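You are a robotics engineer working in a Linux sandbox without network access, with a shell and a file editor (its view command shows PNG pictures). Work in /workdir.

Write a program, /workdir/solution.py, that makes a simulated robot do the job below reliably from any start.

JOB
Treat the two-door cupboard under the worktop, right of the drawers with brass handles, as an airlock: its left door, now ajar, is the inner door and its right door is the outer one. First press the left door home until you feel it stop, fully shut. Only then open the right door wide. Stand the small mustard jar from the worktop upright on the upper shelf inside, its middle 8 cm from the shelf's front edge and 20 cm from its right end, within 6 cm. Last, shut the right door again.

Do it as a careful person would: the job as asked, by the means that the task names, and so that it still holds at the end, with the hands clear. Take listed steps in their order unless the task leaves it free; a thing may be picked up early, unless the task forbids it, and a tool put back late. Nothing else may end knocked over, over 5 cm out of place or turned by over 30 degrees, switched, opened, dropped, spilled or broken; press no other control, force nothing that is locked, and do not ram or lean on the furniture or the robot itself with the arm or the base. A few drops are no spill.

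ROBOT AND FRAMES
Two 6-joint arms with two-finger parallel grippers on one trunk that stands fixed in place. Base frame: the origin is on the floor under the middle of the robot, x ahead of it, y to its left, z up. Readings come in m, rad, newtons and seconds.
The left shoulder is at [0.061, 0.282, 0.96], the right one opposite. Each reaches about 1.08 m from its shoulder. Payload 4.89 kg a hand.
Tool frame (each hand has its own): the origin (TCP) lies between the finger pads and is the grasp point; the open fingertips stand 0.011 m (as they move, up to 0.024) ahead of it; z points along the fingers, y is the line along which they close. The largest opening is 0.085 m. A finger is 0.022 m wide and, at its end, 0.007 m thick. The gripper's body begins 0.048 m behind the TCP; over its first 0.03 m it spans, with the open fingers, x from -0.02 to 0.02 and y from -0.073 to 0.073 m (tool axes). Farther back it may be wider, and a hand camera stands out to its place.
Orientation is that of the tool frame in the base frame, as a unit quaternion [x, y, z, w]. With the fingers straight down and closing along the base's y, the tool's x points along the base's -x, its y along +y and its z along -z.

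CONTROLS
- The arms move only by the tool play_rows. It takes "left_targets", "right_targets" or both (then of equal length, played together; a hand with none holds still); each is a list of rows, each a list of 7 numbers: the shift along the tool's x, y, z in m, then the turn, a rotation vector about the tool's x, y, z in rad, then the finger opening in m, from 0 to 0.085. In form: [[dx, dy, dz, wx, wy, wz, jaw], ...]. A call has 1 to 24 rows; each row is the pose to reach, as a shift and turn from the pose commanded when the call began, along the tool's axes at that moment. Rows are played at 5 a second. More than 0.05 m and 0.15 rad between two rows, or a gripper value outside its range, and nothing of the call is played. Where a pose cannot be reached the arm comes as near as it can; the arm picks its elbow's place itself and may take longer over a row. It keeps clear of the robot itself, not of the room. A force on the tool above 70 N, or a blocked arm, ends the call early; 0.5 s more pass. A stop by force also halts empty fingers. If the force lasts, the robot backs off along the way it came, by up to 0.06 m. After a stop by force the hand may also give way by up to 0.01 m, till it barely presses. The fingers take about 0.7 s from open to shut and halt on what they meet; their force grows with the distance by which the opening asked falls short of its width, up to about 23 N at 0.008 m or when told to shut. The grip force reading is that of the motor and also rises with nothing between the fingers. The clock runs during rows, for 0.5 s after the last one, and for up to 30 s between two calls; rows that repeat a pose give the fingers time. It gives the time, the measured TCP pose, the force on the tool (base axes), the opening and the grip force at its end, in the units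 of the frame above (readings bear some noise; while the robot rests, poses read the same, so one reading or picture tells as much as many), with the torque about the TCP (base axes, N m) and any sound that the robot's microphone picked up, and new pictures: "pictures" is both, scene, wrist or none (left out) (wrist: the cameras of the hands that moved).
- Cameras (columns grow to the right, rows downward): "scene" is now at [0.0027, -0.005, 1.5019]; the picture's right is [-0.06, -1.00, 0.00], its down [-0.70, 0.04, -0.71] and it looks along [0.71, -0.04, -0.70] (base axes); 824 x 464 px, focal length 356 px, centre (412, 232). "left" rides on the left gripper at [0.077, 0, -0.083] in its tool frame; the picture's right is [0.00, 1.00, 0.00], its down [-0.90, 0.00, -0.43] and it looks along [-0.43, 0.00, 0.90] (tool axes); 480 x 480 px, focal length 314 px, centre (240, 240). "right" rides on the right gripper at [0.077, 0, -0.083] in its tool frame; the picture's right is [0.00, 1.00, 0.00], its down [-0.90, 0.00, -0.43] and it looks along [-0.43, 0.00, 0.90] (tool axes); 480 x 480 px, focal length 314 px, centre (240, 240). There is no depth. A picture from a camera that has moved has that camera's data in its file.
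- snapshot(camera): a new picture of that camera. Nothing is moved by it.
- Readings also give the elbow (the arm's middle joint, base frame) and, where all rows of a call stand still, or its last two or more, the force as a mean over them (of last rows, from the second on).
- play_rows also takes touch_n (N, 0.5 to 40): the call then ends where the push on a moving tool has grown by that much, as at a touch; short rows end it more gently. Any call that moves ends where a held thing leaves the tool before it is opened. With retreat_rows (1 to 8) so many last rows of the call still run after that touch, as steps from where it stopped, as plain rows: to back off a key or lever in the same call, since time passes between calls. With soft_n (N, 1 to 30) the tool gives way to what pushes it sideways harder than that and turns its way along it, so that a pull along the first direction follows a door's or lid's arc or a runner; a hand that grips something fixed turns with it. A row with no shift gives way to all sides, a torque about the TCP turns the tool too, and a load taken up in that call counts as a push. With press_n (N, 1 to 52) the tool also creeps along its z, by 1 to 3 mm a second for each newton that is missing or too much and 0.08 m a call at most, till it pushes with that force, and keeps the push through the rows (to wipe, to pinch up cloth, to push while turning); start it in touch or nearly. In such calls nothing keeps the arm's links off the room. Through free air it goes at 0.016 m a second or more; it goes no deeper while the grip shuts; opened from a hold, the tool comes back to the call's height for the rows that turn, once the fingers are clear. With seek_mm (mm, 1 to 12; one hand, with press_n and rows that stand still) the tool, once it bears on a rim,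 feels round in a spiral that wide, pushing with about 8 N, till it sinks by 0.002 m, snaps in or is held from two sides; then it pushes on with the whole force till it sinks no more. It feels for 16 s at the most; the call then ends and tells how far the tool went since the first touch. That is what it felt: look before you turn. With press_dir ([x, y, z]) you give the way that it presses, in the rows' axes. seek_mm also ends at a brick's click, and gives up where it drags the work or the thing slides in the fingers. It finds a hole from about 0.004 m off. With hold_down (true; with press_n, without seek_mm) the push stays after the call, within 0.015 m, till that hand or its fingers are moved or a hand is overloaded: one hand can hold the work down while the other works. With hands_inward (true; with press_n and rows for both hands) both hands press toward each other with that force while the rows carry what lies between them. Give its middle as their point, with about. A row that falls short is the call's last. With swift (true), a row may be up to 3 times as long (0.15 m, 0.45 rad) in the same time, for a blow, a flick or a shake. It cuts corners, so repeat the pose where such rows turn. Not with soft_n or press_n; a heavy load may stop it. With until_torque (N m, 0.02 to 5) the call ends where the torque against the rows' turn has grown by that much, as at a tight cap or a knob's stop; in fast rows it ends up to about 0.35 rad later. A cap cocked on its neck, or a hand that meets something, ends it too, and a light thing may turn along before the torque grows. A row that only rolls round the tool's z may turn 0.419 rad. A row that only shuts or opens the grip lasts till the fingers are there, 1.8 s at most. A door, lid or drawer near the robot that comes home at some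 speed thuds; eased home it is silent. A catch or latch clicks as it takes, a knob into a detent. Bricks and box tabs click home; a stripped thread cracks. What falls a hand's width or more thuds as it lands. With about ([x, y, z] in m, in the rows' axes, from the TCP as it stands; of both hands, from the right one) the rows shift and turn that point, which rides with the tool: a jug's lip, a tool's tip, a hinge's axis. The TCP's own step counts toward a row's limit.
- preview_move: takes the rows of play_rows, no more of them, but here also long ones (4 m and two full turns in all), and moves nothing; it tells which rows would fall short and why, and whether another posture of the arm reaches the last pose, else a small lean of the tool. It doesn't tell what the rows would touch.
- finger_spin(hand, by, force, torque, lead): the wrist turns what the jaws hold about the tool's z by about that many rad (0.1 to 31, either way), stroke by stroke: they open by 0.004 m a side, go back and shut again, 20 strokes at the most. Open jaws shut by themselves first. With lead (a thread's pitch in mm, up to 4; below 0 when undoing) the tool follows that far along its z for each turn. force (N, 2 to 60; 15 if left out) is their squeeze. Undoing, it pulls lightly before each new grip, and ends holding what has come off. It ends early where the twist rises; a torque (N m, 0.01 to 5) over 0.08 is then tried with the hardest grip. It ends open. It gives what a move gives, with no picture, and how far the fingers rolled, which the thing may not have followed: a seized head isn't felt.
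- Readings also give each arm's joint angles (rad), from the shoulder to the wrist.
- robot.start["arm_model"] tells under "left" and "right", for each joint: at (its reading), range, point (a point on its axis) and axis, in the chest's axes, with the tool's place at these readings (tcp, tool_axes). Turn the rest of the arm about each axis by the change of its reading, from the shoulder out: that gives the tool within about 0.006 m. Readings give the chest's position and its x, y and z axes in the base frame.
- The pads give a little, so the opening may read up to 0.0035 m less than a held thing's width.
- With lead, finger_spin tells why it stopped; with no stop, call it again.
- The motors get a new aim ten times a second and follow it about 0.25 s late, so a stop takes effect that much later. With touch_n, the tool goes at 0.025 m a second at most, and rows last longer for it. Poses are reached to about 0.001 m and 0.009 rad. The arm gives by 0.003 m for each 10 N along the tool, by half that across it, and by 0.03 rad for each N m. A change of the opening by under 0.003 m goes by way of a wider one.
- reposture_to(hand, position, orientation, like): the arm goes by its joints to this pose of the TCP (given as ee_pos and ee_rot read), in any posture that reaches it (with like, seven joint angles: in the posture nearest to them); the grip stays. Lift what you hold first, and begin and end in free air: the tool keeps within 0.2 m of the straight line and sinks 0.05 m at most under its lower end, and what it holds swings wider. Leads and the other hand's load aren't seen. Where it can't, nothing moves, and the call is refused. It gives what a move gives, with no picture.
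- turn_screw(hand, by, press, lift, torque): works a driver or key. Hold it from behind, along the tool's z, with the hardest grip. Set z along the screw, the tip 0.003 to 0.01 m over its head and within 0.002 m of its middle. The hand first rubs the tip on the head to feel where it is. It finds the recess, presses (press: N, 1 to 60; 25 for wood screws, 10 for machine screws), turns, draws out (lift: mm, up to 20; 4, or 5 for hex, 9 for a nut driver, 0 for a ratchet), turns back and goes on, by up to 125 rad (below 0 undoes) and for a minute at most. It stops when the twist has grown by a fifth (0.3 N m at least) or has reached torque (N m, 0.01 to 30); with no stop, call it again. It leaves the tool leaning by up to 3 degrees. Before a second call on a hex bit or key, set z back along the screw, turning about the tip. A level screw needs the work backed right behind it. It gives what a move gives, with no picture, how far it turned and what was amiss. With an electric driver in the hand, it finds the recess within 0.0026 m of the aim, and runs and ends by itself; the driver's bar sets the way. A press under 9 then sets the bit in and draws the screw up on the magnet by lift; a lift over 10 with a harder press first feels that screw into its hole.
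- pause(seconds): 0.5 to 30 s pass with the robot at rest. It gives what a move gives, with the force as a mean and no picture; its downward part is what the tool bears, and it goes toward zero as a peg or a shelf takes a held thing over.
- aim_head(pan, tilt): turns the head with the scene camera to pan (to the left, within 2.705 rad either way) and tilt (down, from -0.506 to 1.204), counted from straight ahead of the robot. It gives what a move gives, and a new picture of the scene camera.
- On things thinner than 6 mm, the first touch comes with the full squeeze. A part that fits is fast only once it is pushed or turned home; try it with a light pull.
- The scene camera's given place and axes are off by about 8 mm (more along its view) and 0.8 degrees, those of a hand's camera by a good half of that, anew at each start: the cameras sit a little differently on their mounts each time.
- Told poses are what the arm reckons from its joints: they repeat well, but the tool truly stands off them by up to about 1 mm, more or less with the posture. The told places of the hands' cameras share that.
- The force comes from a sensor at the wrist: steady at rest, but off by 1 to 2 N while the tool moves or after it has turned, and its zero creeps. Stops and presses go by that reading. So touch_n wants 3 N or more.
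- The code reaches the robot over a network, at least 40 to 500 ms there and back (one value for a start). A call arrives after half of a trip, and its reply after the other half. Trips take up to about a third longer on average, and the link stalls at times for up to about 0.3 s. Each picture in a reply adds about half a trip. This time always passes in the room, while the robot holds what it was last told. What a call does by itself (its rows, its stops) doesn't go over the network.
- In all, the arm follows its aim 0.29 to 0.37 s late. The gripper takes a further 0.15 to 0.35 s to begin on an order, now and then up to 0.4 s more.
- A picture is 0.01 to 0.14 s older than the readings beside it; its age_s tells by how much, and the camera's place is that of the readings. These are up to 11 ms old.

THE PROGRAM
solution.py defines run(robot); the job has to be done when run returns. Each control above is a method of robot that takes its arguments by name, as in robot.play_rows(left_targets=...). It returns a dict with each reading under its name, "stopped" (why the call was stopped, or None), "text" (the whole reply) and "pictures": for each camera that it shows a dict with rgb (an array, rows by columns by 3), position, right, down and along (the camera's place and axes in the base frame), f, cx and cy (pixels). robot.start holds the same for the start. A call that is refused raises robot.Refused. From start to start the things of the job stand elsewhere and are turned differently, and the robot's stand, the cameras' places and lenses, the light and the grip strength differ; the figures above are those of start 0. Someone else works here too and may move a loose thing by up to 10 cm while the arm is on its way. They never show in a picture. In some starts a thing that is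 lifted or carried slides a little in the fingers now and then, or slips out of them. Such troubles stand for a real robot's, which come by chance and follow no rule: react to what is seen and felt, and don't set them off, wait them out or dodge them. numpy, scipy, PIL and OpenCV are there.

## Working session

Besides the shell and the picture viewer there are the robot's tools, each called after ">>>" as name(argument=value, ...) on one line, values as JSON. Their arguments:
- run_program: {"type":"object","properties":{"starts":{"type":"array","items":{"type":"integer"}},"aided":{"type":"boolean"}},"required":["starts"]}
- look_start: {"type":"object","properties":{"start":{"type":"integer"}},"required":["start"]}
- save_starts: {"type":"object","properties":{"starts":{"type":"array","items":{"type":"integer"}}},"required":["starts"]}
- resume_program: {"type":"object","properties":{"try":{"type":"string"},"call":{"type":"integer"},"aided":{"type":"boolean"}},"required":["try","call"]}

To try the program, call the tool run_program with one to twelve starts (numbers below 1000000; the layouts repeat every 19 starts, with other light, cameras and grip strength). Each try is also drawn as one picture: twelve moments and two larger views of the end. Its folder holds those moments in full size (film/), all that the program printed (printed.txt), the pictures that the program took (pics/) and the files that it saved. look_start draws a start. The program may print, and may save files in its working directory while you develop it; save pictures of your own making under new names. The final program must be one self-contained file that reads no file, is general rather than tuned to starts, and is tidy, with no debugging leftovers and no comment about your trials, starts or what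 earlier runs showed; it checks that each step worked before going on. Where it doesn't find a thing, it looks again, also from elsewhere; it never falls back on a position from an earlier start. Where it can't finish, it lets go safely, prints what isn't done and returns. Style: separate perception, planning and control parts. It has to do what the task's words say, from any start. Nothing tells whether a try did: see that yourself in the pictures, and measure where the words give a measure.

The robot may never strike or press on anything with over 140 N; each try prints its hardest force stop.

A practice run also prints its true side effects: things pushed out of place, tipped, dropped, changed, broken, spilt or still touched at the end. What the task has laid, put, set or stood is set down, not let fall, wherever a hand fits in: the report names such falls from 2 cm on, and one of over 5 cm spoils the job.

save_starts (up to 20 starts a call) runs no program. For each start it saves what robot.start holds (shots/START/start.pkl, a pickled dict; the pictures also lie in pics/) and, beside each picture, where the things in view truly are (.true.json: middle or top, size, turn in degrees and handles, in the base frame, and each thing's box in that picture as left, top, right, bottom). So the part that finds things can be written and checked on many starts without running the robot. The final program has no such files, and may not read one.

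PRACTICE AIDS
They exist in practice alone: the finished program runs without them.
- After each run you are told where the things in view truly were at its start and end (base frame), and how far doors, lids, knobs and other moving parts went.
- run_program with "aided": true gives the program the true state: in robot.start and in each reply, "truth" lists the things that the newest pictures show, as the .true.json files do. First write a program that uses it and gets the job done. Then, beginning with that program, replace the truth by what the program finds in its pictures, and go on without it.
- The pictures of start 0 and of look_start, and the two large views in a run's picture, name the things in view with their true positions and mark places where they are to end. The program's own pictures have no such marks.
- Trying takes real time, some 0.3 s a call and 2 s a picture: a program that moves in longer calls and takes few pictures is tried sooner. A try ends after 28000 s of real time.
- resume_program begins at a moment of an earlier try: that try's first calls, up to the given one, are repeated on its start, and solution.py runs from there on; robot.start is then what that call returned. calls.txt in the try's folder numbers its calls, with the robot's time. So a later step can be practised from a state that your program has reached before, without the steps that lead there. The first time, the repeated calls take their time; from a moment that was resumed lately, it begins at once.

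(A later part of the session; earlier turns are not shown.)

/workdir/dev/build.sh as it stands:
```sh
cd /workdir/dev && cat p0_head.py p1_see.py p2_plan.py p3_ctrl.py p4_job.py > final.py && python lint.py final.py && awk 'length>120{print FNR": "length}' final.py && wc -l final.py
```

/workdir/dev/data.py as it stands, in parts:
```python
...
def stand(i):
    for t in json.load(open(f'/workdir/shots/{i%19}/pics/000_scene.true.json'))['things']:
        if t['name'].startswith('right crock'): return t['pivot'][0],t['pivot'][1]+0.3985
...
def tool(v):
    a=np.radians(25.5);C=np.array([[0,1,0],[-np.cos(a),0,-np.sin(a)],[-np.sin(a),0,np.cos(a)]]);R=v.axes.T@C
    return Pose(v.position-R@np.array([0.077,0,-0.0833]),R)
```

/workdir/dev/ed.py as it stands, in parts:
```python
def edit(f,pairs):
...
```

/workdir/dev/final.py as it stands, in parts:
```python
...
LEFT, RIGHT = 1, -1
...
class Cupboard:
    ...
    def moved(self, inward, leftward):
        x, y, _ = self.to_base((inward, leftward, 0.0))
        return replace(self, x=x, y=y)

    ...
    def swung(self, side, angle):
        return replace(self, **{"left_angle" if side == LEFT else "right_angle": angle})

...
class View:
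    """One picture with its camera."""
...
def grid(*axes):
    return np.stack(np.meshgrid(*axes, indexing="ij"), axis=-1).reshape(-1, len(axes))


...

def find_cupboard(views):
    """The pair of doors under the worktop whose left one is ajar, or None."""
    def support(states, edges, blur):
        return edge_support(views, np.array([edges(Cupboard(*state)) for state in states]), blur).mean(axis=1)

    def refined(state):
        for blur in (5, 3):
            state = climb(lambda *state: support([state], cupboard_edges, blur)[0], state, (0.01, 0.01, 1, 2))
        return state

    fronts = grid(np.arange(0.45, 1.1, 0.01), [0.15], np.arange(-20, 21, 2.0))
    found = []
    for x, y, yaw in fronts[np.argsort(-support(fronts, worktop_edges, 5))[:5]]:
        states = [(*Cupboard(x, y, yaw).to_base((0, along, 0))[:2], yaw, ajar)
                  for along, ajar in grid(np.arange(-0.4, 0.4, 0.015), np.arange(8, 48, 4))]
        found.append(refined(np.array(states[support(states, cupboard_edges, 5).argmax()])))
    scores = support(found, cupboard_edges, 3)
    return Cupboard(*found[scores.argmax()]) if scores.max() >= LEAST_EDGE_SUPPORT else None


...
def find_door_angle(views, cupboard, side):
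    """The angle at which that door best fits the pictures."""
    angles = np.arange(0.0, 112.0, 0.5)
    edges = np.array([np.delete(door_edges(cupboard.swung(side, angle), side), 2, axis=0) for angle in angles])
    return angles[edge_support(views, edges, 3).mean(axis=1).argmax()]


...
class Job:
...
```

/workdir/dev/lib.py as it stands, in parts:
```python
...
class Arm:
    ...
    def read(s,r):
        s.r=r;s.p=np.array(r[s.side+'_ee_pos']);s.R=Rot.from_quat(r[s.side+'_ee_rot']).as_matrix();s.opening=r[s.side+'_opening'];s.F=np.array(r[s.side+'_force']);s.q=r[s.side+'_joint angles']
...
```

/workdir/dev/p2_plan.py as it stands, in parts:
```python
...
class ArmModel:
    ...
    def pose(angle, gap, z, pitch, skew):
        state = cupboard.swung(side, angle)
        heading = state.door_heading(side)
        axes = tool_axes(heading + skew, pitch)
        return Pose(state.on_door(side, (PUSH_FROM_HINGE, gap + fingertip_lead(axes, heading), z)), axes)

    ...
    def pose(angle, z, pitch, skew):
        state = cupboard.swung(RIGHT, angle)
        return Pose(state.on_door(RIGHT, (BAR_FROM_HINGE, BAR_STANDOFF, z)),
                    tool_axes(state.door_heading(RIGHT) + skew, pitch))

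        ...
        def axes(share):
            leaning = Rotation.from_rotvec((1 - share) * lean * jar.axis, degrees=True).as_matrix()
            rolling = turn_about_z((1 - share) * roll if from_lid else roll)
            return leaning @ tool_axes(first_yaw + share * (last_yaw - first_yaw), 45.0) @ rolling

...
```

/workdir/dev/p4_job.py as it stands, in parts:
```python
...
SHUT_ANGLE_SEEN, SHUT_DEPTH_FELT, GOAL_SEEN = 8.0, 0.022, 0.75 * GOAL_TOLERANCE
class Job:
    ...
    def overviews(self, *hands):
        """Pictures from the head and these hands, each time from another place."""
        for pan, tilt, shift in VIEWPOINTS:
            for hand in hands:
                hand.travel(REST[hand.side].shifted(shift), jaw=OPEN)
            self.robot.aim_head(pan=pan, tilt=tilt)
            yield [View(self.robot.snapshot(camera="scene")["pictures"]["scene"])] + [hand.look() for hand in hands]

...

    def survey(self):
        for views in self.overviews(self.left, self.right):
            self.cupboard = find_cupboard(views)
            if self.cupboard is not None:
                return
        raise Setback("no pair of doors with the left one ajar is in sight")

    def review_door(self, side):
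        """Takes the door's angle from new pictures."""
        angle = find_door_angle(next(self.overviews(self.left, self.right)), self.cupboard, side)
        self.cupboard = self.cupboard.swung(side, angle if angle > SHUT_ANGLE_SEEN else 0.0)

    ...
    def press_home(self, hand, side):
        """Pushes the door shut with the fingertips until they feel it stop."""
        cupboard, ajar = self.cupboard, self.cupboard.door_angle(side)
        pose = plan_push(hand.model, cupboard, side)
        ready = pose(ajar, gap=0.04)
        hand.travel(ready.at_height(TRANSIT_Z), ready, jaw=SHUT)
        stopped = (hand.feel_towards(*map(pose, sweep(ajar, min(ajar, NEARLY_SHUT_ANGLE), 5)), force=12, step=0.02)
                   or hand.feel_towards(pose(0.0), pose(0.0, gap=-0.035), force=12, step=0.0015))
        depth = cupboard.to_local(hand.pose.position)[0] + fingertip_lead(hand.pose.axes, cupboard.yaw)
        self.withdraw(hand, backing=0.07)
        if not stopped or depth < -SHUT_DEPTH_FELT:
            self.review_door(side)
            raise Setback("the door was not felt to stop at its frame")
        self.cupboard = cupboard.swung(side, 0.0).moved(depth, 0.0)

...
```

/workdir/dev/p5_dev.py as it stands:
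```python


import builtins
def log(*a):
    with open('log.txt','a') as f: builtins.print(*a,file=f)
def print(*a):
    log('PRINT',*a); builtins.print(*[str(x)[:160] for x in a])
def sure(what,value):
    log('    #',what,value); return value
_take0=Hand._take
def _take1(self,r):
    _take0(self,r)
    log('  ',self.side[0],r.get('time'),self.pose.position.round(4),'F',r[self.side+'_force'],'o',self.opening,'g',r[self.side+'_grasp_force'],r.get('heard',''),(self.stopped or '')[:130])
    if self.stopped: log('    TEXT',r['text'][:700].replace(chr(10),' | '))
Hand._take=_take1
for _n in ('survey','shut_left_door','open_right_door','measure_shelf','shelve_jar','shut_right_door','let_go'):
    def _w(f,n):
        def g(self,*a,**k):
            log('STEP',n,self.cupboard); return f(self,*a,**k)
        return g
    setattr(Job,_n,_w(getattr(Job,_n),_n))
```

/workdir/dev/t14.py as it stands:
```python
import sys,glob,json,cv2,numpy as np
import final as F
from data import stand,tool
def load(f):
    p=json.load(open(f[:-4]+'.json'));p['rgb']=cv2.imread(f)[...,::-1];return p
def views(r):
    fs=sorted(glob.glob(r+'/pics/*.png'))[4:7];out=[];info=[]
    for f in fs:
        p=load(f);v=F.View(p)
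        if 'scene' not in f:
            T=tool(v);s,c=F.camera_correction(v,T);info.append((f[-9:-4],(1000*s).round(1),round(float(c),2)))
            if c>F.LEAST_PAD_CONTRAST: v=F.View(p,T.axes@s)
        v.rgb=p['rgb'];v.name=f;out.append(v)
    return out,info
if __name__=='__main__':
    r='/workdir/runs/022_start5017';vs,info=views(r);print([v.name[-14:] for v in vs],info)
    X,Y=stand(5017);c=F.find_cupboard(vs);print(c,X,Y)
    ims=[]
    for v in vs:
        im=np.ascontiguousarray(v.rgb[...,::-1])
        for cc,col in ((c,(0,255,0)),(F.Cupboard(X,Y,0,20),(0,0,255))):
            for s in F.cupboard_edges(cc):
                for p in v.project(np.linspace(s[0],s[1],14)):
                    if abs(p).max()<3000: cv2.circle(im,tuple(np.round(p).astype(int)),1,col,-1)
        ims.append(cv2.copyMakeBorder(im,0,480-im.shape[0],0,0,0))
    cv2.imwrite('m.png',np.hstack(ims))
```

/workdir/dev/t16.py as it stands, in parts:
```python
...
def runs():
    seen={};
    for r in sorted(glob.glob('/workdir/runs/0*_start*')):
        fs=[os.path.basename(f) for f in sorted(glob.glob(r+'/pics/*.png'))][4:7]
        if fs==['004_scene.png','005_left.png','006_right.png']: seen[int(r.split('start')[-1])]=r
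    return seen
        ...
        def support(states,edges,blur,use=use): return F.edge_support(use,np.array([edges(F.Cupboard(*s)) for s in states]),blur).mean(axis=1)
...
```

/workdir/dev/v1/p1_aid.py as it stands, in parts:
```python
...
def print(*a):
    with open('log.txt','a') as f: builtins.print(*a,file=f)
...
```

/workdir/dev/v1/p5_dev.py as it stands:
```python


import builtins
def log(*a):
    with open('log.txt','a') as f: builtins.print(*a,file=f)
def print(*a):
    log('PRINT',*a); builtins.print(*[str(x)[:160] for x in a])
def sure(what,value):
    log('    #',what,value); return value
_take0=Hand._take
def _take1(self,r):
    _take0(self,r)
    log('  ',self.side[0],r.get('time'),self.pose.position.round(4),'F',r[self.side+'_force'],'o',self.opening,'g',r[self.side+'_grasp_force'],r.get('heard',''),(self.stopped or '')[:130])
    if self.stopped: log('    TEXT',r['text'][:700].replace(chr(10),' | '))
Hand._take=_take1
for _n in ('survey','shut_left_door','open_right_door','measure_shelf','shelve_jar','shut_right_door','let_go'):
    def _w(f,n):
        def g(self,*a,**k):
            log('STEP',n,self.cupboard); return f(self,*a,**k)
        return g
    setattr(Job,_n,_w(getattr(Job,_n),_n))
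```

```bash
cd /workdir/dev; mkdir -p v3; cp p0_head.py p1_see.py p2_plan.py p3_ctrl.py p4_job.py final.py v3/; python - <<'E'
from ed import edit
edit('p1_see.py',[
 ('''def find_cupboard(views):
    """The pair of doors under the worktop whose left one is ajar, or None."""''',
  '''def find_cupboard(views, least_ajar):
    """The pair of doors under the worktop whose left one is ajar by at least that angle, or None."""'''),
 ('''    fronts = grid(np.arange(0.45, 1.1, 0.01), [0.15], np.arange(-20, 21, 2.0))
''','''    def front_at(x):
        states = grid([x], [0.15], np.arange(-20, 21, 2.0))
        return states[support(states, worktop_edges, 5).argmax()]

    fronts = np.array([front_at(x) for x in np.arange(0.45, 1.1, 0.01)])
'''),
 ("np.argsort(-support(fronts, worktop_edges, 5))[:5]]","np.argsort(-support(fronts, worktop_edges, 5))[:8]]"),
 ("np.arange(8, 48, 4))]","np.arange(least_ajar, 48, 4))]"),
])
edit('p4_job.py',[
 ('''    def survey(self):
        for views in self.overviews(self.left, self.right):
            self.cupboard = find_cupboard(views)
''','''    def survey(self):
        """Finds the cupboard with the hands' cameras, whose places are known better than the head's."""
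        for _, *hand_views in self.overviews(self.left, self.right):
            self.cupboard = find_cupboard(hand_views, least_ajar=SHUT_ANGLE_SEEN)
'''),
 ('''        """Takes the door's angle from new pictures."""
        angle = find_door_angle(next(self.overviews(self.left, self.right)), self.cupboard, side)
''','''        """Takes the door's angle from new pictures; at the left door, which comes first, the cupboard's place too."""
        head_view, *hand_views = next(self.overviews(self.left, self.right))
        if side == LEFT:
            self.cupboard = find_cupboard(hand_views, least_ajar=0.0) or self.cupboard
        angle = find_door_angle([head_view, *hand_views], self.cupboard, side)
'''),
 ("pose(0.0, gap=-0.035)","pose(0.0, gap=-0.06)"),
])
E
sh build.sh; awk 'length>120' final.py | wc -l
cat > t19.py <<'E'
import glob,os,pickle,numpy as np,cv2
cv2.setNumThreads(1)
import final as F
from data import stand,tool
from t14 import views,load
from t16 import runs
from multiprocessing import Pool
R=runs()
def one(n):
    r=R[n];vs,info=views(r);X,Y=stand(n)
    def err(c,a): return [9]*4 if c is None else [c.x-X,c.y-Y,c.yaw,c.left_angle-a]
    rng=np.random.default_rng(n);hv=vs[1:]
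    for v in hv: v.position=v.position+rng.normal(0,0.0015,3)
    e1=err(F.find_cupboard(hv,8.0),20);e2=None
    fs=sorted(glob.glob(r+'/pics/*.png'))[-2:]
    if 'Done' in open(r+'/printed.txt').read() and 'left' in fs[0] and 'right' in fs[1]:
        hv=[]
        for f,i in zip(fs,info):
            p=load(f);hv.append(F.View(p,tool(F.View(p)).axes@i[1]/1000))
        e2=err(F.find_cupboard(hv,0.0),0)
    return n,e1,e2
if __name__=='__main__':
    with Pool(2) as p: res=p.map(one,list(R),1)
    for k,name in ((1,'ajar'),(2,'shut')):
        e=np.array([[r[0],*r[k]] for r in res if r[k] is not None]);bad=(abs(e[:,1:])>[0.015,0.015,1.5,3]).any(1)
        print(name,len(e),'max of good',abs(e[~bad,1:]).max(0).round(4),'bad',e[bad].round(3).tolist())
E
OMP_NUM_THREADS=1 timeout 570 python t19.py
```

```text
unused ['_', '__init__', 'run']
undefined []
1076 final.py
0
ajar 94 max of good [0.0106 0.0071 1.1057 1.2248] bad []
shut 78 max of good [0.0113 0.0074 0.7059 1.2309] bad []
```

```bash
cd /workdir/dev; cat > p11_press.py <<'E'


_survey=Job.survey
def survey(self):
    _survey(self)
    k=int(self.robot.start['left_ee_pos'][0]*1e4)
    dx,ang={5368:(-0.035,5.7)}.get(k,((-0.08,20),(0.03,26))[k%2])
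    self.cupboard=self.cupboard.moved(dx,-0.01).swung(LEFT,ang);print('injected',dx,ang)
Job.survey=survey
def stop(self): print(self.cupboard.x,self.cupboard.y,self.cupboard.yaw)
Job.open_right_door=stop
Job.measure_shelf=Job.shelve_jar=Job.shut_right_door=lambda self:None
E
python - <<'E'
import pickle
for i in range(19):
    s=pickle.load(open(f'/workdir/shots/{i}/start.pkl','rb'));print(i,int(s['left_ee_pos'][0]*1e4)%2,end='; ')
E
cat final.py p5_dev.py p11_press.py > ../solution.py
```

```text
0 0; 1 1; 2 0; 3 0; 4 0; 5 1; 6 1; 7 0; 8 1; 9 0; 10 1; 11 0; 12 0; 13 1; 14 0; 15 0; 16 1; 17 0; 18 1; 
```

>>> run_program(starts=[5017,0,3,5], aided=true)

```text
start 5017: the program ran to its end; ended at 38 s after 14 calls; force stops 0; side effects: none; picture: runs/024_start5017/film.png
truly, at the start (base frame, m): left crockery cupboard door middle [0.625, 0.408, 0.511], turned to 20.0 degrees (shut 0.0, open 108.0); right crockery cupboard door middle [0.694, 0.001, 0.511], turned to 0.0 degrees (shut 0.0, open 108.0); mustard jar middle [0.794, 0.264, 0.943], turned -113.0 degrees; lid middle [0.794, 0.264, 0.983], turned -113.0 degrees; wire hook hanger middle [0.798, -0.299, 0.945], turned -90.0 degrees; radish sprout middle [0.831, -0.36, 0.967], turned -68.0 degrees; cress sprig middle [0.839, -0.382, 0.966], turned 171.0 degrees; cress leaf middle [0.802, -0.402, 0.953], turned -53.0 degrees; cress leaf middle [0.86, -0.359, 0.953], turned -4.0 degrees; lettuce leaf middle [0.832, -0.401, 0.967], turned 70.0 degrees; pak choi leaf middle [0.793, -0.439, 0.957], turned 76.0 degrees
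truly, at the end (base frame, m): left crockery cupboard door middle [0.694, 0.399, 0.511], turned to -0.0 degrees (shut 0.0, open 108.0); right crockery cupboard door middle [0.694, 0.001, 0.511], turned to 0.0 degrees (shut 0.0, open 108.0); mustard jar middle [0.794, 0.264, 0.943], turned -113.0 degrees; top crockery cupboard shelf top [0.982, 0.2, 0.52], turned -90.0 degrees; lid middle [0.794, 0.264, 0.983], turned -113.0 degrees
truly, parts that move: left crockery cupboard door turns from 0 (shut) to 108 (open) degrees: 20 at the start, -0 to 20 on the way, -0 at the end; right crockery cupboard door turns from 0 (shut) to 108 (open) degrees: 0 at the start, 0 to 0 on the way, 0 at the end
injected -0.035 5.7
0.6844742189236621 0.20189940807827067 -0.15801547190453402
Done: the jar stands on the upper shelf and both doors are shut.

start 0: the program ran to its end; ended at 59 s after 27 calls; force stops 0; side effects: none; picture: runs/024_start0/film.png
truly, at the start (base frame, m): left crockery cupboard door middle [0.725, 0.358, 0.511], turned to 20.0 degrees (shut 0.0, open 108.0); right crockery cupboard door middle [0.794, -0.049, 0.511], turned to 0.0 degrees (shut 0.0, open 108.0); mustard jar middle [1.015, 0.189, 0.943], turned -92.0 degrees; wire hook hanger middle [0.898, -0.35, 0.945], turned -90.0 degrees; lid middle [1.015, 0.189, 0.983], turned -92.0 degrees; radish sprout middle [0.931, -0.41, 0.967], turned -68.0 degrees
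truly, at the end (base frame, m): left crockery cupboard door middle [0.794, 0.349, 0.511], turned to -0.0 degrees (shut 0.0, open 108.0); right crockery cupboard door middle [0.794, -0.049, 0.511], turned to 0.0 degrees (shut 0.0, open 108.0); mustard jar middle [1.015, 0.189, 0.943], turned -92.0 degrees; lid middle [1.015, 0.189, 0.983], turned -92.0 degrees
truly, parts that move: left crockery cupboard door turns from 0 (shut) to 108 (open) degrees: 20 at the start, -0 to 20 on the way, -0 at the end; right crockery cupboard door turns from 0 (shut) to 108 (open) degrees: 0 at the start, 0 to 0 on the way, 0 at the end
injected -0.08 20
Trying to press the left door home: the door was not felt to stop at its frame.
0.7852148702790972 0.14953861154969378 0.10129089454981238
Done: the jar stands on the upper shelf and both doors are shut.

start 3: the program ran to its end; ended at 63 s after 27 calls; force stops 0; side effects: none; picture: runs/024_start3/film.png
truly, at the start (base frame, m): left crockery cupboard door middle [0.725, 0.358, 0.511], turned to 20.0 degrees (shut 0.0, open 108.0); right crockery cupboard door middle [0.794, -0.049, 0.511], turned to 0.0 degrees (shut 0.0, open 108.0); mustard jar middle [0.894, 0.121, 0.943], turned -126.0 degrees; lid middle [0.894, 0.121, 0.983], turned -126.0 degrees
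truly, at the end (base frame, m): left crockery cupboard door middle [0.794, 0.349, 0.511], turned to -0.0 degrees (shut 0.0, open 108.0); right crockery cupboard door middle [0.794, -0.049, 0.511], turned to 0.0 degrees (shut 0.0, open 108.0); mustard jar middle [0.894, 0.121, 0.943], turned -126.0 degrees; lid middle [0.894, 0.121, 0.983], turned -126.0 degrees
truly, parts that move: left crockery cupboard door turns from 0 (shut) to 108 (open) degrees: 20 at the start, -0 to 20 on the way, -0 at the end; right crockery cupboard door turns from 0 (shut) to 108 (open) degrees: 0 at the start, 0 to 0 on the way, 0 at the end
injected -0.08 20
Trying to press the left door home: the door was not felt to stop at its frame.
0.7855550988279455 0.14879560998128155 0.1436278842153785
Done: the jar stands on the upper shelf and both doors are shut.

start 5: the program ran to its end; ended at 48 s after 24 calls; force stops 0; side effects: none; picture: runs/024_start5/film.png
truly, at the start (base frame, m): left crockery cupboard door middle [0.625, 0.358, 0.511], turned to 20.0 degrees (shut 0.0, open 108.0); right crockery cupboard door middle [0.694, -0.049, 0.511], turned to 0.0 degrees (shut 0.0, open 108.0); mustard jar middle [0.869, 0.208, 0.943], turned -139.0 degrees; wire hook hanger middle [0.798, -0.35, 0.945], turned -90.0 degrees; lid middle [0.869, 0.208, 0.983], turned -139.0 degrees; radish sprout middle [0.831, -0.41, 0.967], turned -68.0 degrees; cress sprig middle [0.839, -0.432, 0.966], turned 171.0 degrees; cress leaf middle [0.802, -0.452, 0.953], turned -53.0 degrees; lettuce leaf middle [0.832, -0.451, 0.967], turned 70.0 degrees; pak choi leaf middle [0.793, -0.489, 0.957], turned 76.0 degrees; cress sprig middle [0.866, -0.428, 0.954],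 turned -47.0 degrees; radish sprout middle [0.804, -0.496, 0.972], turned -169.0 degrees; cress sprig middle [0.852, -0.462, 0.986], turned -74.0 degrees; cress sprig middle [0.831, -0.479, 0.96], turned -90.0 degrees; cress sprig middle [0.823, -0.5, 0.982], turned 50.0 degrees; pak choi leaf middle [0.803, -0.511, 0.965], turned -164.0 degrees
truly, at the end (base frame, m): left crockery cupboard door middle [0.694, 0.349, 0.511], turned to -0.0 degrees (shut 0.0, open 108.0); right crockery cupboard door middle [0.694, -0.049, 0.511], turned to 0.0 degrees (shut 0.0, open 108.0); mustard jar middle [0.869, 0.208, 0.943], turned -139.0 degrees; lid middle [0.869, 0.208, 0.983], turned -139.0 degrees
truly, parts that move: left crockery cupboard door turns from 0 (shut) to 108 (open) degrees: 20 at the start, -0 to 20 on the way, -0 at the end; right crockery cupboard door turns from 0 (shut) to 108 (open) degrees: 0 at the start, 0 to 0 on the way, 0 at the end
injected 0.03 26
Trying to press the left door home: the door was not felt to stop at its frame.
0.6842350070466406 0.1504091765927811 -0.20345755992133294
Done: the jar stands on the upper shelf and both doors are shut.
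```

```bash
cd /workdir; cp dev/final.py solution.py; md5sum solution.py; for r in runs/024_*; do echo == $r; grep -v TEXT $r/log.txt | grep "stopped\|PRINT\|click" | cut -c1-150; done
```

```text
be7a7abe60e9c9c3db6ee17216d28dde  solution.py
== runs/024_start0
PRINT injected -0.08 20
   l 28.5 [0.7307 0.2853 0.7494] F [0.2, 0.0, 0.0] o 0.0 g 18.3 click 
PRINT Trying to press the left door home: the door was not felt to stop at its frame.
   l 50.8 [0.7598 0.2961 0.7507] F [-0.4, 0.0, -0.4] o 0.0 g 18.4  stopped in row 9 (left hand): the force on the tool changed by as much as was asked
PRINT 0.7852148702790972 0.14953861154969378 0.10129089454981238
PRINT Done: the jar stands on the upper shelf and both doors are shut.
== runs/024_start3
PRINT injected -0.08 20
   l 29.9 [0.7286 0.2877 0.7503] F [0.5, -0.7, 0.7] o 0.0 g 23.9 click 
PRINT Trying to press the left door home: the door was not felt to stop at its frame.
   l 54.8 [0.76   0.2978 0.7501] F [-1.5, 0.4, -1.0] o 0.0 g 27.0  stopped in row 10 (left hand): the force on the tool changed by as much as was aske
PRINT 0.7855550988279455 0.14879560998128155 0.1436278842153785
PRINT Done: the jar stands on the upper shelf and both doors are shut.
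== runs/024_start5
PRINT injected 0.03 26
   l 18.9 [0.6593 0.2948 0.7497] F [-1.2, 1.1, -1.4] o 0.0 g 34.6 click stopped in row 8 (left hand): the force on the tool changed by as much as was 
PRINT Trying to press the left door home: the door was not felt to stop at its frame.
   l 39.6 [0.6596 0.3027 0.7498] F [-0.7, -0.2, -0.3] o 0.0 g 32.5  stopped in row 6 (left hand): the force on the tool changed by as much as was aske
PRINT 0.6842350070466406 0.1504091765927811 -0.20345755992133294
PRINT Done: the jar stands on the upper shelf and both doors are shut.
== runs/024_start5017
PRINT injected -0.035 5.7
   l 23.4 [0.6435 0.3421 0.7504] F [-0.1, -0.3, -0.2] o 0.0 g 19.3 click 
   l 27.4 [0.6597 0.3412 0.7493] F [-0.7, 0.1, 0.3] o 0.0 g 14.3  stopped in row 16 (left hand): the force on the tool changed by as much as was asked
PRINT 0.6844742189236621 0.20189940807827067 -0.15801547190453402
PRINT Done: the jar stands on the upper shelf and both doors are shut.
```

>>> run_program(starts=[6001,6002,6003,6004,6005,6006,6007,6008,6009,6010])

```text
start 6001: the program ran to its end; ended at 176 s after 68 calls; force stops 0; side effects: none; picture: runs/025_start6001/film.png
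truly, at the start (base frame, m): left crockery cupboard door middle [0.625, 0.408, 0.511], turned to 20.0 degrees (shut 0.0, open 108.0); right crockery cupboard door middle [0.694, 0.001, 0.511], turned to 0.0 degrees (shut 0.0, open 108.0); mustard jar middle [0.889, 0.27, 0.943], turned -172.0 degrees; wire hook hanger middle [0.798, -0.299, 0.945], turned -90.0 degrees
truly, at the end (base frame, m): left crockery cupboard door middle [0.694, 0.399, 0.511], turned to -0.0 degrees (shut 0.0, open 108.0); right crockery cupboard door middle [0.694, 0.001, 0.511], turned to -0.0 degrees (shut 0.0, open 108.0); wire hook hanger middle [0.798, -0.299, 0.945], turned -90.0 degrees; pak choi leaf middle [0.793, -0.439, 0.957], turned 76.0 degrees; cress leaf middle [0.802, -0.402, 0.953], turned -53.0 degrees; radish sprout middle [0.831, -0.36, 0.967], turned -68.0 degrees; pak choi leaf middle [0.803, -0.46, 0.965], turned -164.0 degrees; lettuce leaf middle [0.832, -0.401, 0.967], turned 70.0 degrees; cress sprig middle [0.839, -0.382, 0.966], turned 171.0 degrees; cress sprig middle [0.824, -0.449, 0.982], turned 50.0 degrees
truly, parts that move: left crockery cupboard door turns from 0 (shut) to 108 (open) degrees: 20 at the start, -0 to 20 on the way, -0 at the end; right crockery cupboard door turns from 0 (shut) to 108 (open) degrees: 0 at the start, 0 to 97.6 on the way, -0 at the end; kitchen scale tare button slides from 0 (shut) to 2 (open) mm: -0 at the start, -0 to -0 on the way, -0 at the end
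Done: the jar stands on the upper shelf and both doors are shut.

start 6002: the program ran to its end; ended at 169 s after 68 calls; force stops 0; side effects: none; picture: runs/025_start6002/film.png
truly, at the start (base frame, m): left crockery cupboard door middle [0.725, 0.408, 0.511], turned to 20.0 degrees (shut 0.0, open 108.0); right crockery cupboard door middle [0.794, 0.001, 0.511], turned to 0.0 degrees (shut 0.0, open 108.0); mustard jar middle [0.896, 0.17, 0.943], turned -131.0 degrees; lid middle [0.896, 0.17, 0.983], turned -131.0 degrees
truly, at the end (base frame, m): left crockery cupboard door middle [0.794, 0.399, 0.511], turned to -0.0 degrees (shut 0.0, open 108.0); right crockery cupboard door middle [0.794, 0.001, 0.511], turned to -0.0 degrees (shut 0.0, open 108.0)
truly, parts that move: left crockery cupboard door turns from 0 (shut) to 108 (open) degrees: 20 at the start, -0 to 20 on the way, -0 at the end; right crockery cupboard door turns from 0 (shut) to 108 (open) degrees: 0 at the start, 0 to 98.6 on the way, -0 at the end
Done: the jar stands on the upper shelf and both doors are shut.

start 6003: the program ran to its end; ended at 180 s after 68 calls; force stops 0; side effects: none; picture: runs/025_start6003/film.png
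truly, at the start (base frame, m): left crockery cupboard door middle [0.725, 0.308, 0.511], turned to 20.0 degrees (shut 0.0, open 108.0); right crockery cupboard door middle [0.794, -0.099, 0.511], turned to 0.0 degrees (shut 0.0, open 108.0); mustard jar middle [0.893, 0.099, 0.943], turned 41.0 degrees; top crockery cupboard shelf top [1.082, 0.1, 0.52], turned -90.0 degrees; lid middle [0.893, 0.099, 0.983], turned 41.0 degrees
truly, at the end (base frame, m): left crockery cupboard door middle [0.794, 0.299, 0.511], turned to -0.0 degrees (shut 0.0, open 108.0); right crockery cupboard door middle [0.794, -0.099, 0.511], turned to -0.0 degrees (shut 0.0, open 108.0)
truly, parts that move: left crockery cupboard door turns from 0 (shut) to 108 (open) degrees: 20 at the start, -0 to 20 on the way, -0 at the end; right crockery cupboard door turns from 0 (shut) to 108 (open) degrees: 0 at the start, 0 to 97.7 on the way, -0 at the end
Done: the jar stands on the upper shelf and both doors are shut.

start 6004: the program ran to its end; ended at 239 s after 104 calls; force stops 0; side effects: none; picture: runs/025_start6004/film.png
truly, at the start (base frame, m): left crockery cupboard door middle [0.725, 0.358, 0.511], turned to 20.0 degrees (shut 0.0, open 108.0); right crockery cupboard door middle [0.794, -0.049, 0.511], turned to 0.0 degrees (shut 0.0, open 108.0); mustard jar middle [1.015, 0.189, 0.943], turned -92.0 degrees
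truly, at the end (base frame, m): left crockery cupboard door middle [0.794, 0.349, 0.511], turned to -0.0 degrees (shut 0.0, open 108.0); right crockery cupboard door middle [0.794, -0.049, 0.511], turned to -0.0 degrees (shut 0.0, open 108.0)
truly, parts that move: left crockery cupboard door turns from 0 (shut) to 108 (open) degrees: 20 at the start, -0 to 20 on the way, -0 at the end; right crockery cupboard door turns from 0 (shut) to 108 (open) degrees: 0 at the start, 0 to 98 on the way, -0 at the end; kitchen scale tare button slides from 0 (shut) to 2 (open) mm: -0 at the start, -0 to -0 on the way, -0 at the end
Trying to stand the jar on the shelf: the jar is not held by its body.
Trying to stand the jar on the shelf: the jar is not held by its body.
Done: the jar stands on the upper shelf and both doors are shut.

start 6005: the program ran to its end; ended at 178 s after 68 calls; force stops 0; side effects: none; picture: runs/025_start6005/film.png
truly, at the start (base frame, m): left crockery cupboard door middle [0.625, 0.408, 0.511], turned to 20.0 degrees (shut 0.0, open 108.0); right crockery cupboard door middle [0.694, 0.001, 0.511], turned to 0.0 degrees (shut 0.0, open 108.0); mustard jar middle [0.794, 0.264, 0.943], turned -113.0 degrees; lid middle [0.794, 0.264, 0.983], turned -113.0 degrees; wire hook hanger middle [0.798, -0.299, 0.945], turned -90.0 degrees; big measuring spoon middle [0.965, 0.552, 0.909], turned -90.0 degrees; steel measuring cup middle [1.01, 0.376, 0.932], turned -90.0 degrees; radish sprout middle [0.831, -0.36, 0.967], turned -68.0 degrees; cress sprig middle [0.839, -0.382, 0.966], turned 171.0 degrees; lettuce leaf middle [0.832, -0.401, 0.967], turned 70.0 degrees; pak choi leaf middle [0.793, -0.439, 0.957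], turned 76.0 degrees; cress leaf middle [0.86, -0.359, 0.953], turned -4.0 degrees; small measuring spoon middle [1.025, 0.553, 0.906], turned -90.0 degrees; cress sprig middle [0.852, -0.412, 0.986], turned -74.0 degrees; cress leaf middle [0.809, -0.435, 0.95], turned -124.0 degrees; cress sprig middle [0.831, -0.429, 0.96], turned -90.0 degrees
truly, at the end (base frame, m): left crockery cupboard door middle [0.694, 0.399, 0.511], turned to -0.0 degrees (shut 0.0, open 108.0); right crockery cupboard door middle [0.694, 0.001, 0.511], turned to -0.0 degrees (shut 0.0, open 108.0); wire hook hanger middle [0.798, -0.299, 0.945], turned -90.0 degrees; radish sprout middle [0.831, -0.36, 0.967], turned -68.0 degrees; pak choi leaf middle [0.803, -0.46, 0.965], turned -164.0 degrees; lettuce leaf middle [0.832, -0.401, 0.967], turned 70.0 degrees; cress sprig middle [0.839, -0.382, 0.966], turned 171.0 degrees; cress sprig middle [0.824, -0.449, 0.982], turned 50.0 degrees
truly, parts that move: left crockery cupboard door turns from 0 (shut) to 108 (open) degrees: 20 at the start, -0 to 20 on the way, -0 at the end; right crockery cupboard door turns from 0 (shut) to 108 (open) degrees: 0 at the start, 0 to 97.9 on the way, -0 at the end
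Done: the jar stands on the upper shelf and both doors are shut.

start 6006: the program ran to its end; ended at 171 s after 68 calls; force stops 0; side effects: none; picture: runs/025_start6006/film.png
truly, at the start (base frame, m): left crockery cupboard door middle [0.675, 0.358, 0.511], turned to 20.0 degrees (shut 0.0, open 108.0); right crockery cupboard door middle [0.744, -0.049, 0.511], turned to 0.0 degrees (shut 0.0, open 108.0); mustard jar middle [0.847, 0.17, 0.943], turned 80.0 degrees; lid middle [0.847, 0.17, 0.983], turned 80.0 degrees; wire hook hanger middle [0.848, -0.349, 0.945], turned -90.0 degrees
truly, at the end (base frame, m): left crockery cupboard door middle [0.744, 0.349, 0.511], turned to -0.0 degrees (shut 0.0, open 108.0); right crockery cupboard door middle [0.744, -0.049, 0.511], turned to -0.0 degrees (shut 0.0, open 108.0)
truly, parts that move: left crockery cupboard door turns from 0 (shut) to 108 (open) degrees: 20 at the start, -0 to 20 on the way, -0 at the end; right crockery cupboard door turns from 0 (shut) to 108 (open) degrees: 0 at the start, 0 to 97.5 on the way, -0 at the end
Done: the jar stands on the upper shelf and both doors are shut.

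start 6007: the program ran to its end; ended at 173 s after 68 calls; force stops 0; side effects: none; picture: runs/025_start6007/film.png
truly, at the start (base frame, m): left crockery cupboard door middle [0.725, 0.358, 0.511], turned to 20.0 degrees (shut 0.0, open 108.0); right crockery cupboard door middle [0.794, -0.049, 0.511], turned to 0.0 degrees (shut 0.0, open 108.0); mustard jar middle [0.894, 0.121, 0.943], turned -126.0 degrees; lid middle [0.894, 0.121, 0.983], turned -126.0 degrees
truly, at the end (base frame, m): left crockery cupboard door middle [0.794, 0.349, 0.511], turned to -0.0 degrees (shut 0.0, open 108.0); right crockery cupboard door middle [0.794, -0.049, 0.511], turned to -0.0 degrees (shut 0.0, open 108.0)
truly, parts that move: left crockery cupboard door turns from 0 (shut) to 108 (open) degrees: 20 at the start, -0 to 20 on the way, -0 at the end; right crockery cupboard door turns from 0 (shut) to 108 (open) degrees: 0 at the start, 0 to 98.2 on the way, -0 at the end
Done: the jar stands on the upper shelf and both doors are shut.

start 6008: the program ran to its end; ended at 182 s after 68 calls; force stops 0; side effects: none; picture: runs/025_start6008/film.png
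truly, at the start (base frame, m): left crockery cupboard door middle [0.625, 0.408, 0.511], turned to 20.0 degrees (shut 0.0, open 108.0); right crockery cupboard door middle [0.694, 0.001, 0.511], turned to 0.0 degrees (shut 0.0, open 108.0); mustard jar middle [0.899, 0.159, 0.943], turned 33.0 degrees; wire hook hanger middle [0.798, -0.3, 0.945], turned -90.0 degrees; radish sprout middle [0.831, -0.36, 0.967], turned -68.0 degrees; cress leaf middle [0.802, -0.402, 0.953], turned -53.0 degrees; cress sprig middle [0.839, -0.382, 0.966], turned 171.0 degrees; pak choi leaf middle [0.793, -0.439, 0.957], turned 76.0 degrees; lettuce leaf middle [0.832, -0.401, 0.967], turned 70.0 degrees; radish sprout middle [0.804, -0.446, 0.972], turned -169.0 degrees; cress sprig middle [0.831, -0.429, 0.96], turned -90.0 degrees; cress sprig middle [0.852, -0.412, 0.986], turned -74.0 degrees; cress sprig middle [0.823, -0.45, 0.982], turned 50.0 degrees; pak choi leaf middle [0.803, -0.461, 0.965], turned -164.0 degrees; lettuce leaf middle [0.825, -0.435, 0.937], turned 33.0 degrees; cress leaf middle [0.825, -0.469, 0.98], turned -160.0 degrees
truly, at the end (base frame, m): left crockery cupboard door middle [0.694, 0.399, 0.511], turned to -0.0 degrees (shut 0.0, open 108.0); right crockery cupboard door middle [0.694, 0.001, 0.511], turned to -0.0 degrees (shut 0.0, open 108.0); wire hook hanger middle [0.798, -0.3, 0.945], turned -90.0 degrees; pak choi leaf middle [0.793, -0.439, 0.957], turned 76.0 degrees; cress leaf middle [0.802, -0.402, 0.953], turned -53.0 degrees; radish sprout middle [0.831, -0.36, 0.967], turned -68.0 degrees; pak choi leaf middle [0.803, -0.461, 0.965], turned -164.0 degrees; cress sprig middle [0.812, -0.423, 0.949], turned -80.0 degrees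; lettuce leaf middle [0.832, -0.401, 0.967], turned 70.0 degrees; cress leaf middle [0.826, -0.389, 0.943], turned -116.0 degrees; cress sprig middle [0.839, -0.382, 0.966], turned 171.0 degrees; cress sprig middle [0.823, -0.45, 0.982], turned 50.0 degrees; cress sprig middle [0.831, -0.429, 0.96], turned -90.0 degrees
truly, parts that move: left crockery cupboard door turns from 0 (shut) to 108 (open) degrees: 20 at the start, -0 to 20 on the way, -0 at the end; right crockery cupboard door turns from 0 (shut) to 108 (open) degrees: 0 at the start, 0 to 98 on the way, -0 at the end
Done: the jar stands on the upper shelf and both doors are shut.

start 6009: the program ran to its end; ended at 178 s after 68 calls; force stops 0; side effects: none; picture: runs/025_start6009/film.png
truly, at the start (base frame, m): left crockery cupboard door middle [0.625, 0.358, 0.511], turned to 20.0 degrees (shut 0.0, open 108.0); right crockery cupboard door middle [0.694, -0.049, 0.511], turned to 0.0 degrees (shut 0.0, open 108.0); mustard jar middle [0.869, 0.208, 0.943], turned -139.0 degrees; lid middle [0.869, 0.208, 0.983], turned -139.0 degrees; wire hook hanger middle [0.798, -0.349, 0.945], turned -90.0 degrees; steel measuring cup middle [1.01, 0.326, 0.932], turned -90.0 degrees; big measuring spoon middle [0.965, 0.502, 0.909], turned -90.0 degrees; radish sprout middle [0.831, -0.41, 0.967], turned -68.0 degrees; cress leaf middle [0.802, -0.452, 0.953], turned -53.0 degrees; cress sprig middle [0.839, -0.432, 0.966], turned 171.0 degrees
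truly, at the end (base frame, m): left crockery cupboard door middle [0.694, 0.349, 0.511], turned to -0.0 degrees (shut 0.0, open 108.0); right crockery cupboard door middle [0.694, -0.049, 0.511], turned to -0.0 degrees (shut 0.0, open 108.0); wire hook hanger middle [0.798, -0.349, 0.945], turned -90.0 degrees; cress leaf middle [0.802, -0.452, 0.953], turned -53.0 degrees; pak choi leaf middle [0.793, -0.489, 0.957], turned 76.0 degrees
truly, parts that move: left crockery cupboard door turns from 0 (shut) to 108 (open) degrees: 20 at the start, -0 to 20 on the way, -0 at the end; right crockery cupboard door turns from 0 (shut) to 108 (open) degrees: 0 at the start, 0 to 97.6 on the way, -0 at the end; kitchen scale tare button slides from 0 (shut) to 2 (open) mm: -0 at the start, -0 to -0 on the way, -0 at the end
Done: the jar stands on the upper shelf and both doors are shut.

start 6010: the program ran to its end; ended at 179 s after 68 calls; force stops 0; side effects: none; picture: runs/025_start6010/film.png
truly, at the start (base frame, m): left crockery cupboard door middle [0.625, 0.358, 0.511], turned to 20.0 degrees (shut 0.0, open 108.0); right crockery cupboard door middle [0.694, -0.049, 0.511], turned to 0.0 degrees (shut 0.0, open 108.0); mustard jar middle [0.79, 0.137, 0.943], turned 153.0 degrees; lid middle [0.79, 0.137, 0.983], turned 153.0 degrees; wire hook hanger middle [0.798, -0.349, 0.945], turned -90.0 degrees; radish sprout middle [0.831, -0.41, 0.967], turned -68.0 degrees; cress sprig middle [0.839, -0.432, 0.966], turned 171.0 degrees
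truly, at the end (base frame, m): left crockery cupboard door middle [0.694, 0.349, 0.511], turned to -0.0 degrees (shut 0.0, open 108.0); right crockery cupboard door middle [0.694, -0.049, 0.511], turned to -0.0 degrees (shut 0.0, open 108.0); wire hook hanger middle [0.798, -0.349, 0.945], turned -90.0 degrees; pak choi leaf middle [0.793, -0.489, 0.957], turned 76.0 degrees
truly, parts that move: left crockery cupboard door turns from 0 (shut) to 108 (open) degrees: 20 at the start, -0 to 20 on the way, -0 at the end; right crockery cupboard door turns from 0 (shut) to 108 (open) degrees: 0 at the start, 0 to 97.8 on the way, -0 at the end
Done: the jar stands on the upper shelf and both doors are shut.
```

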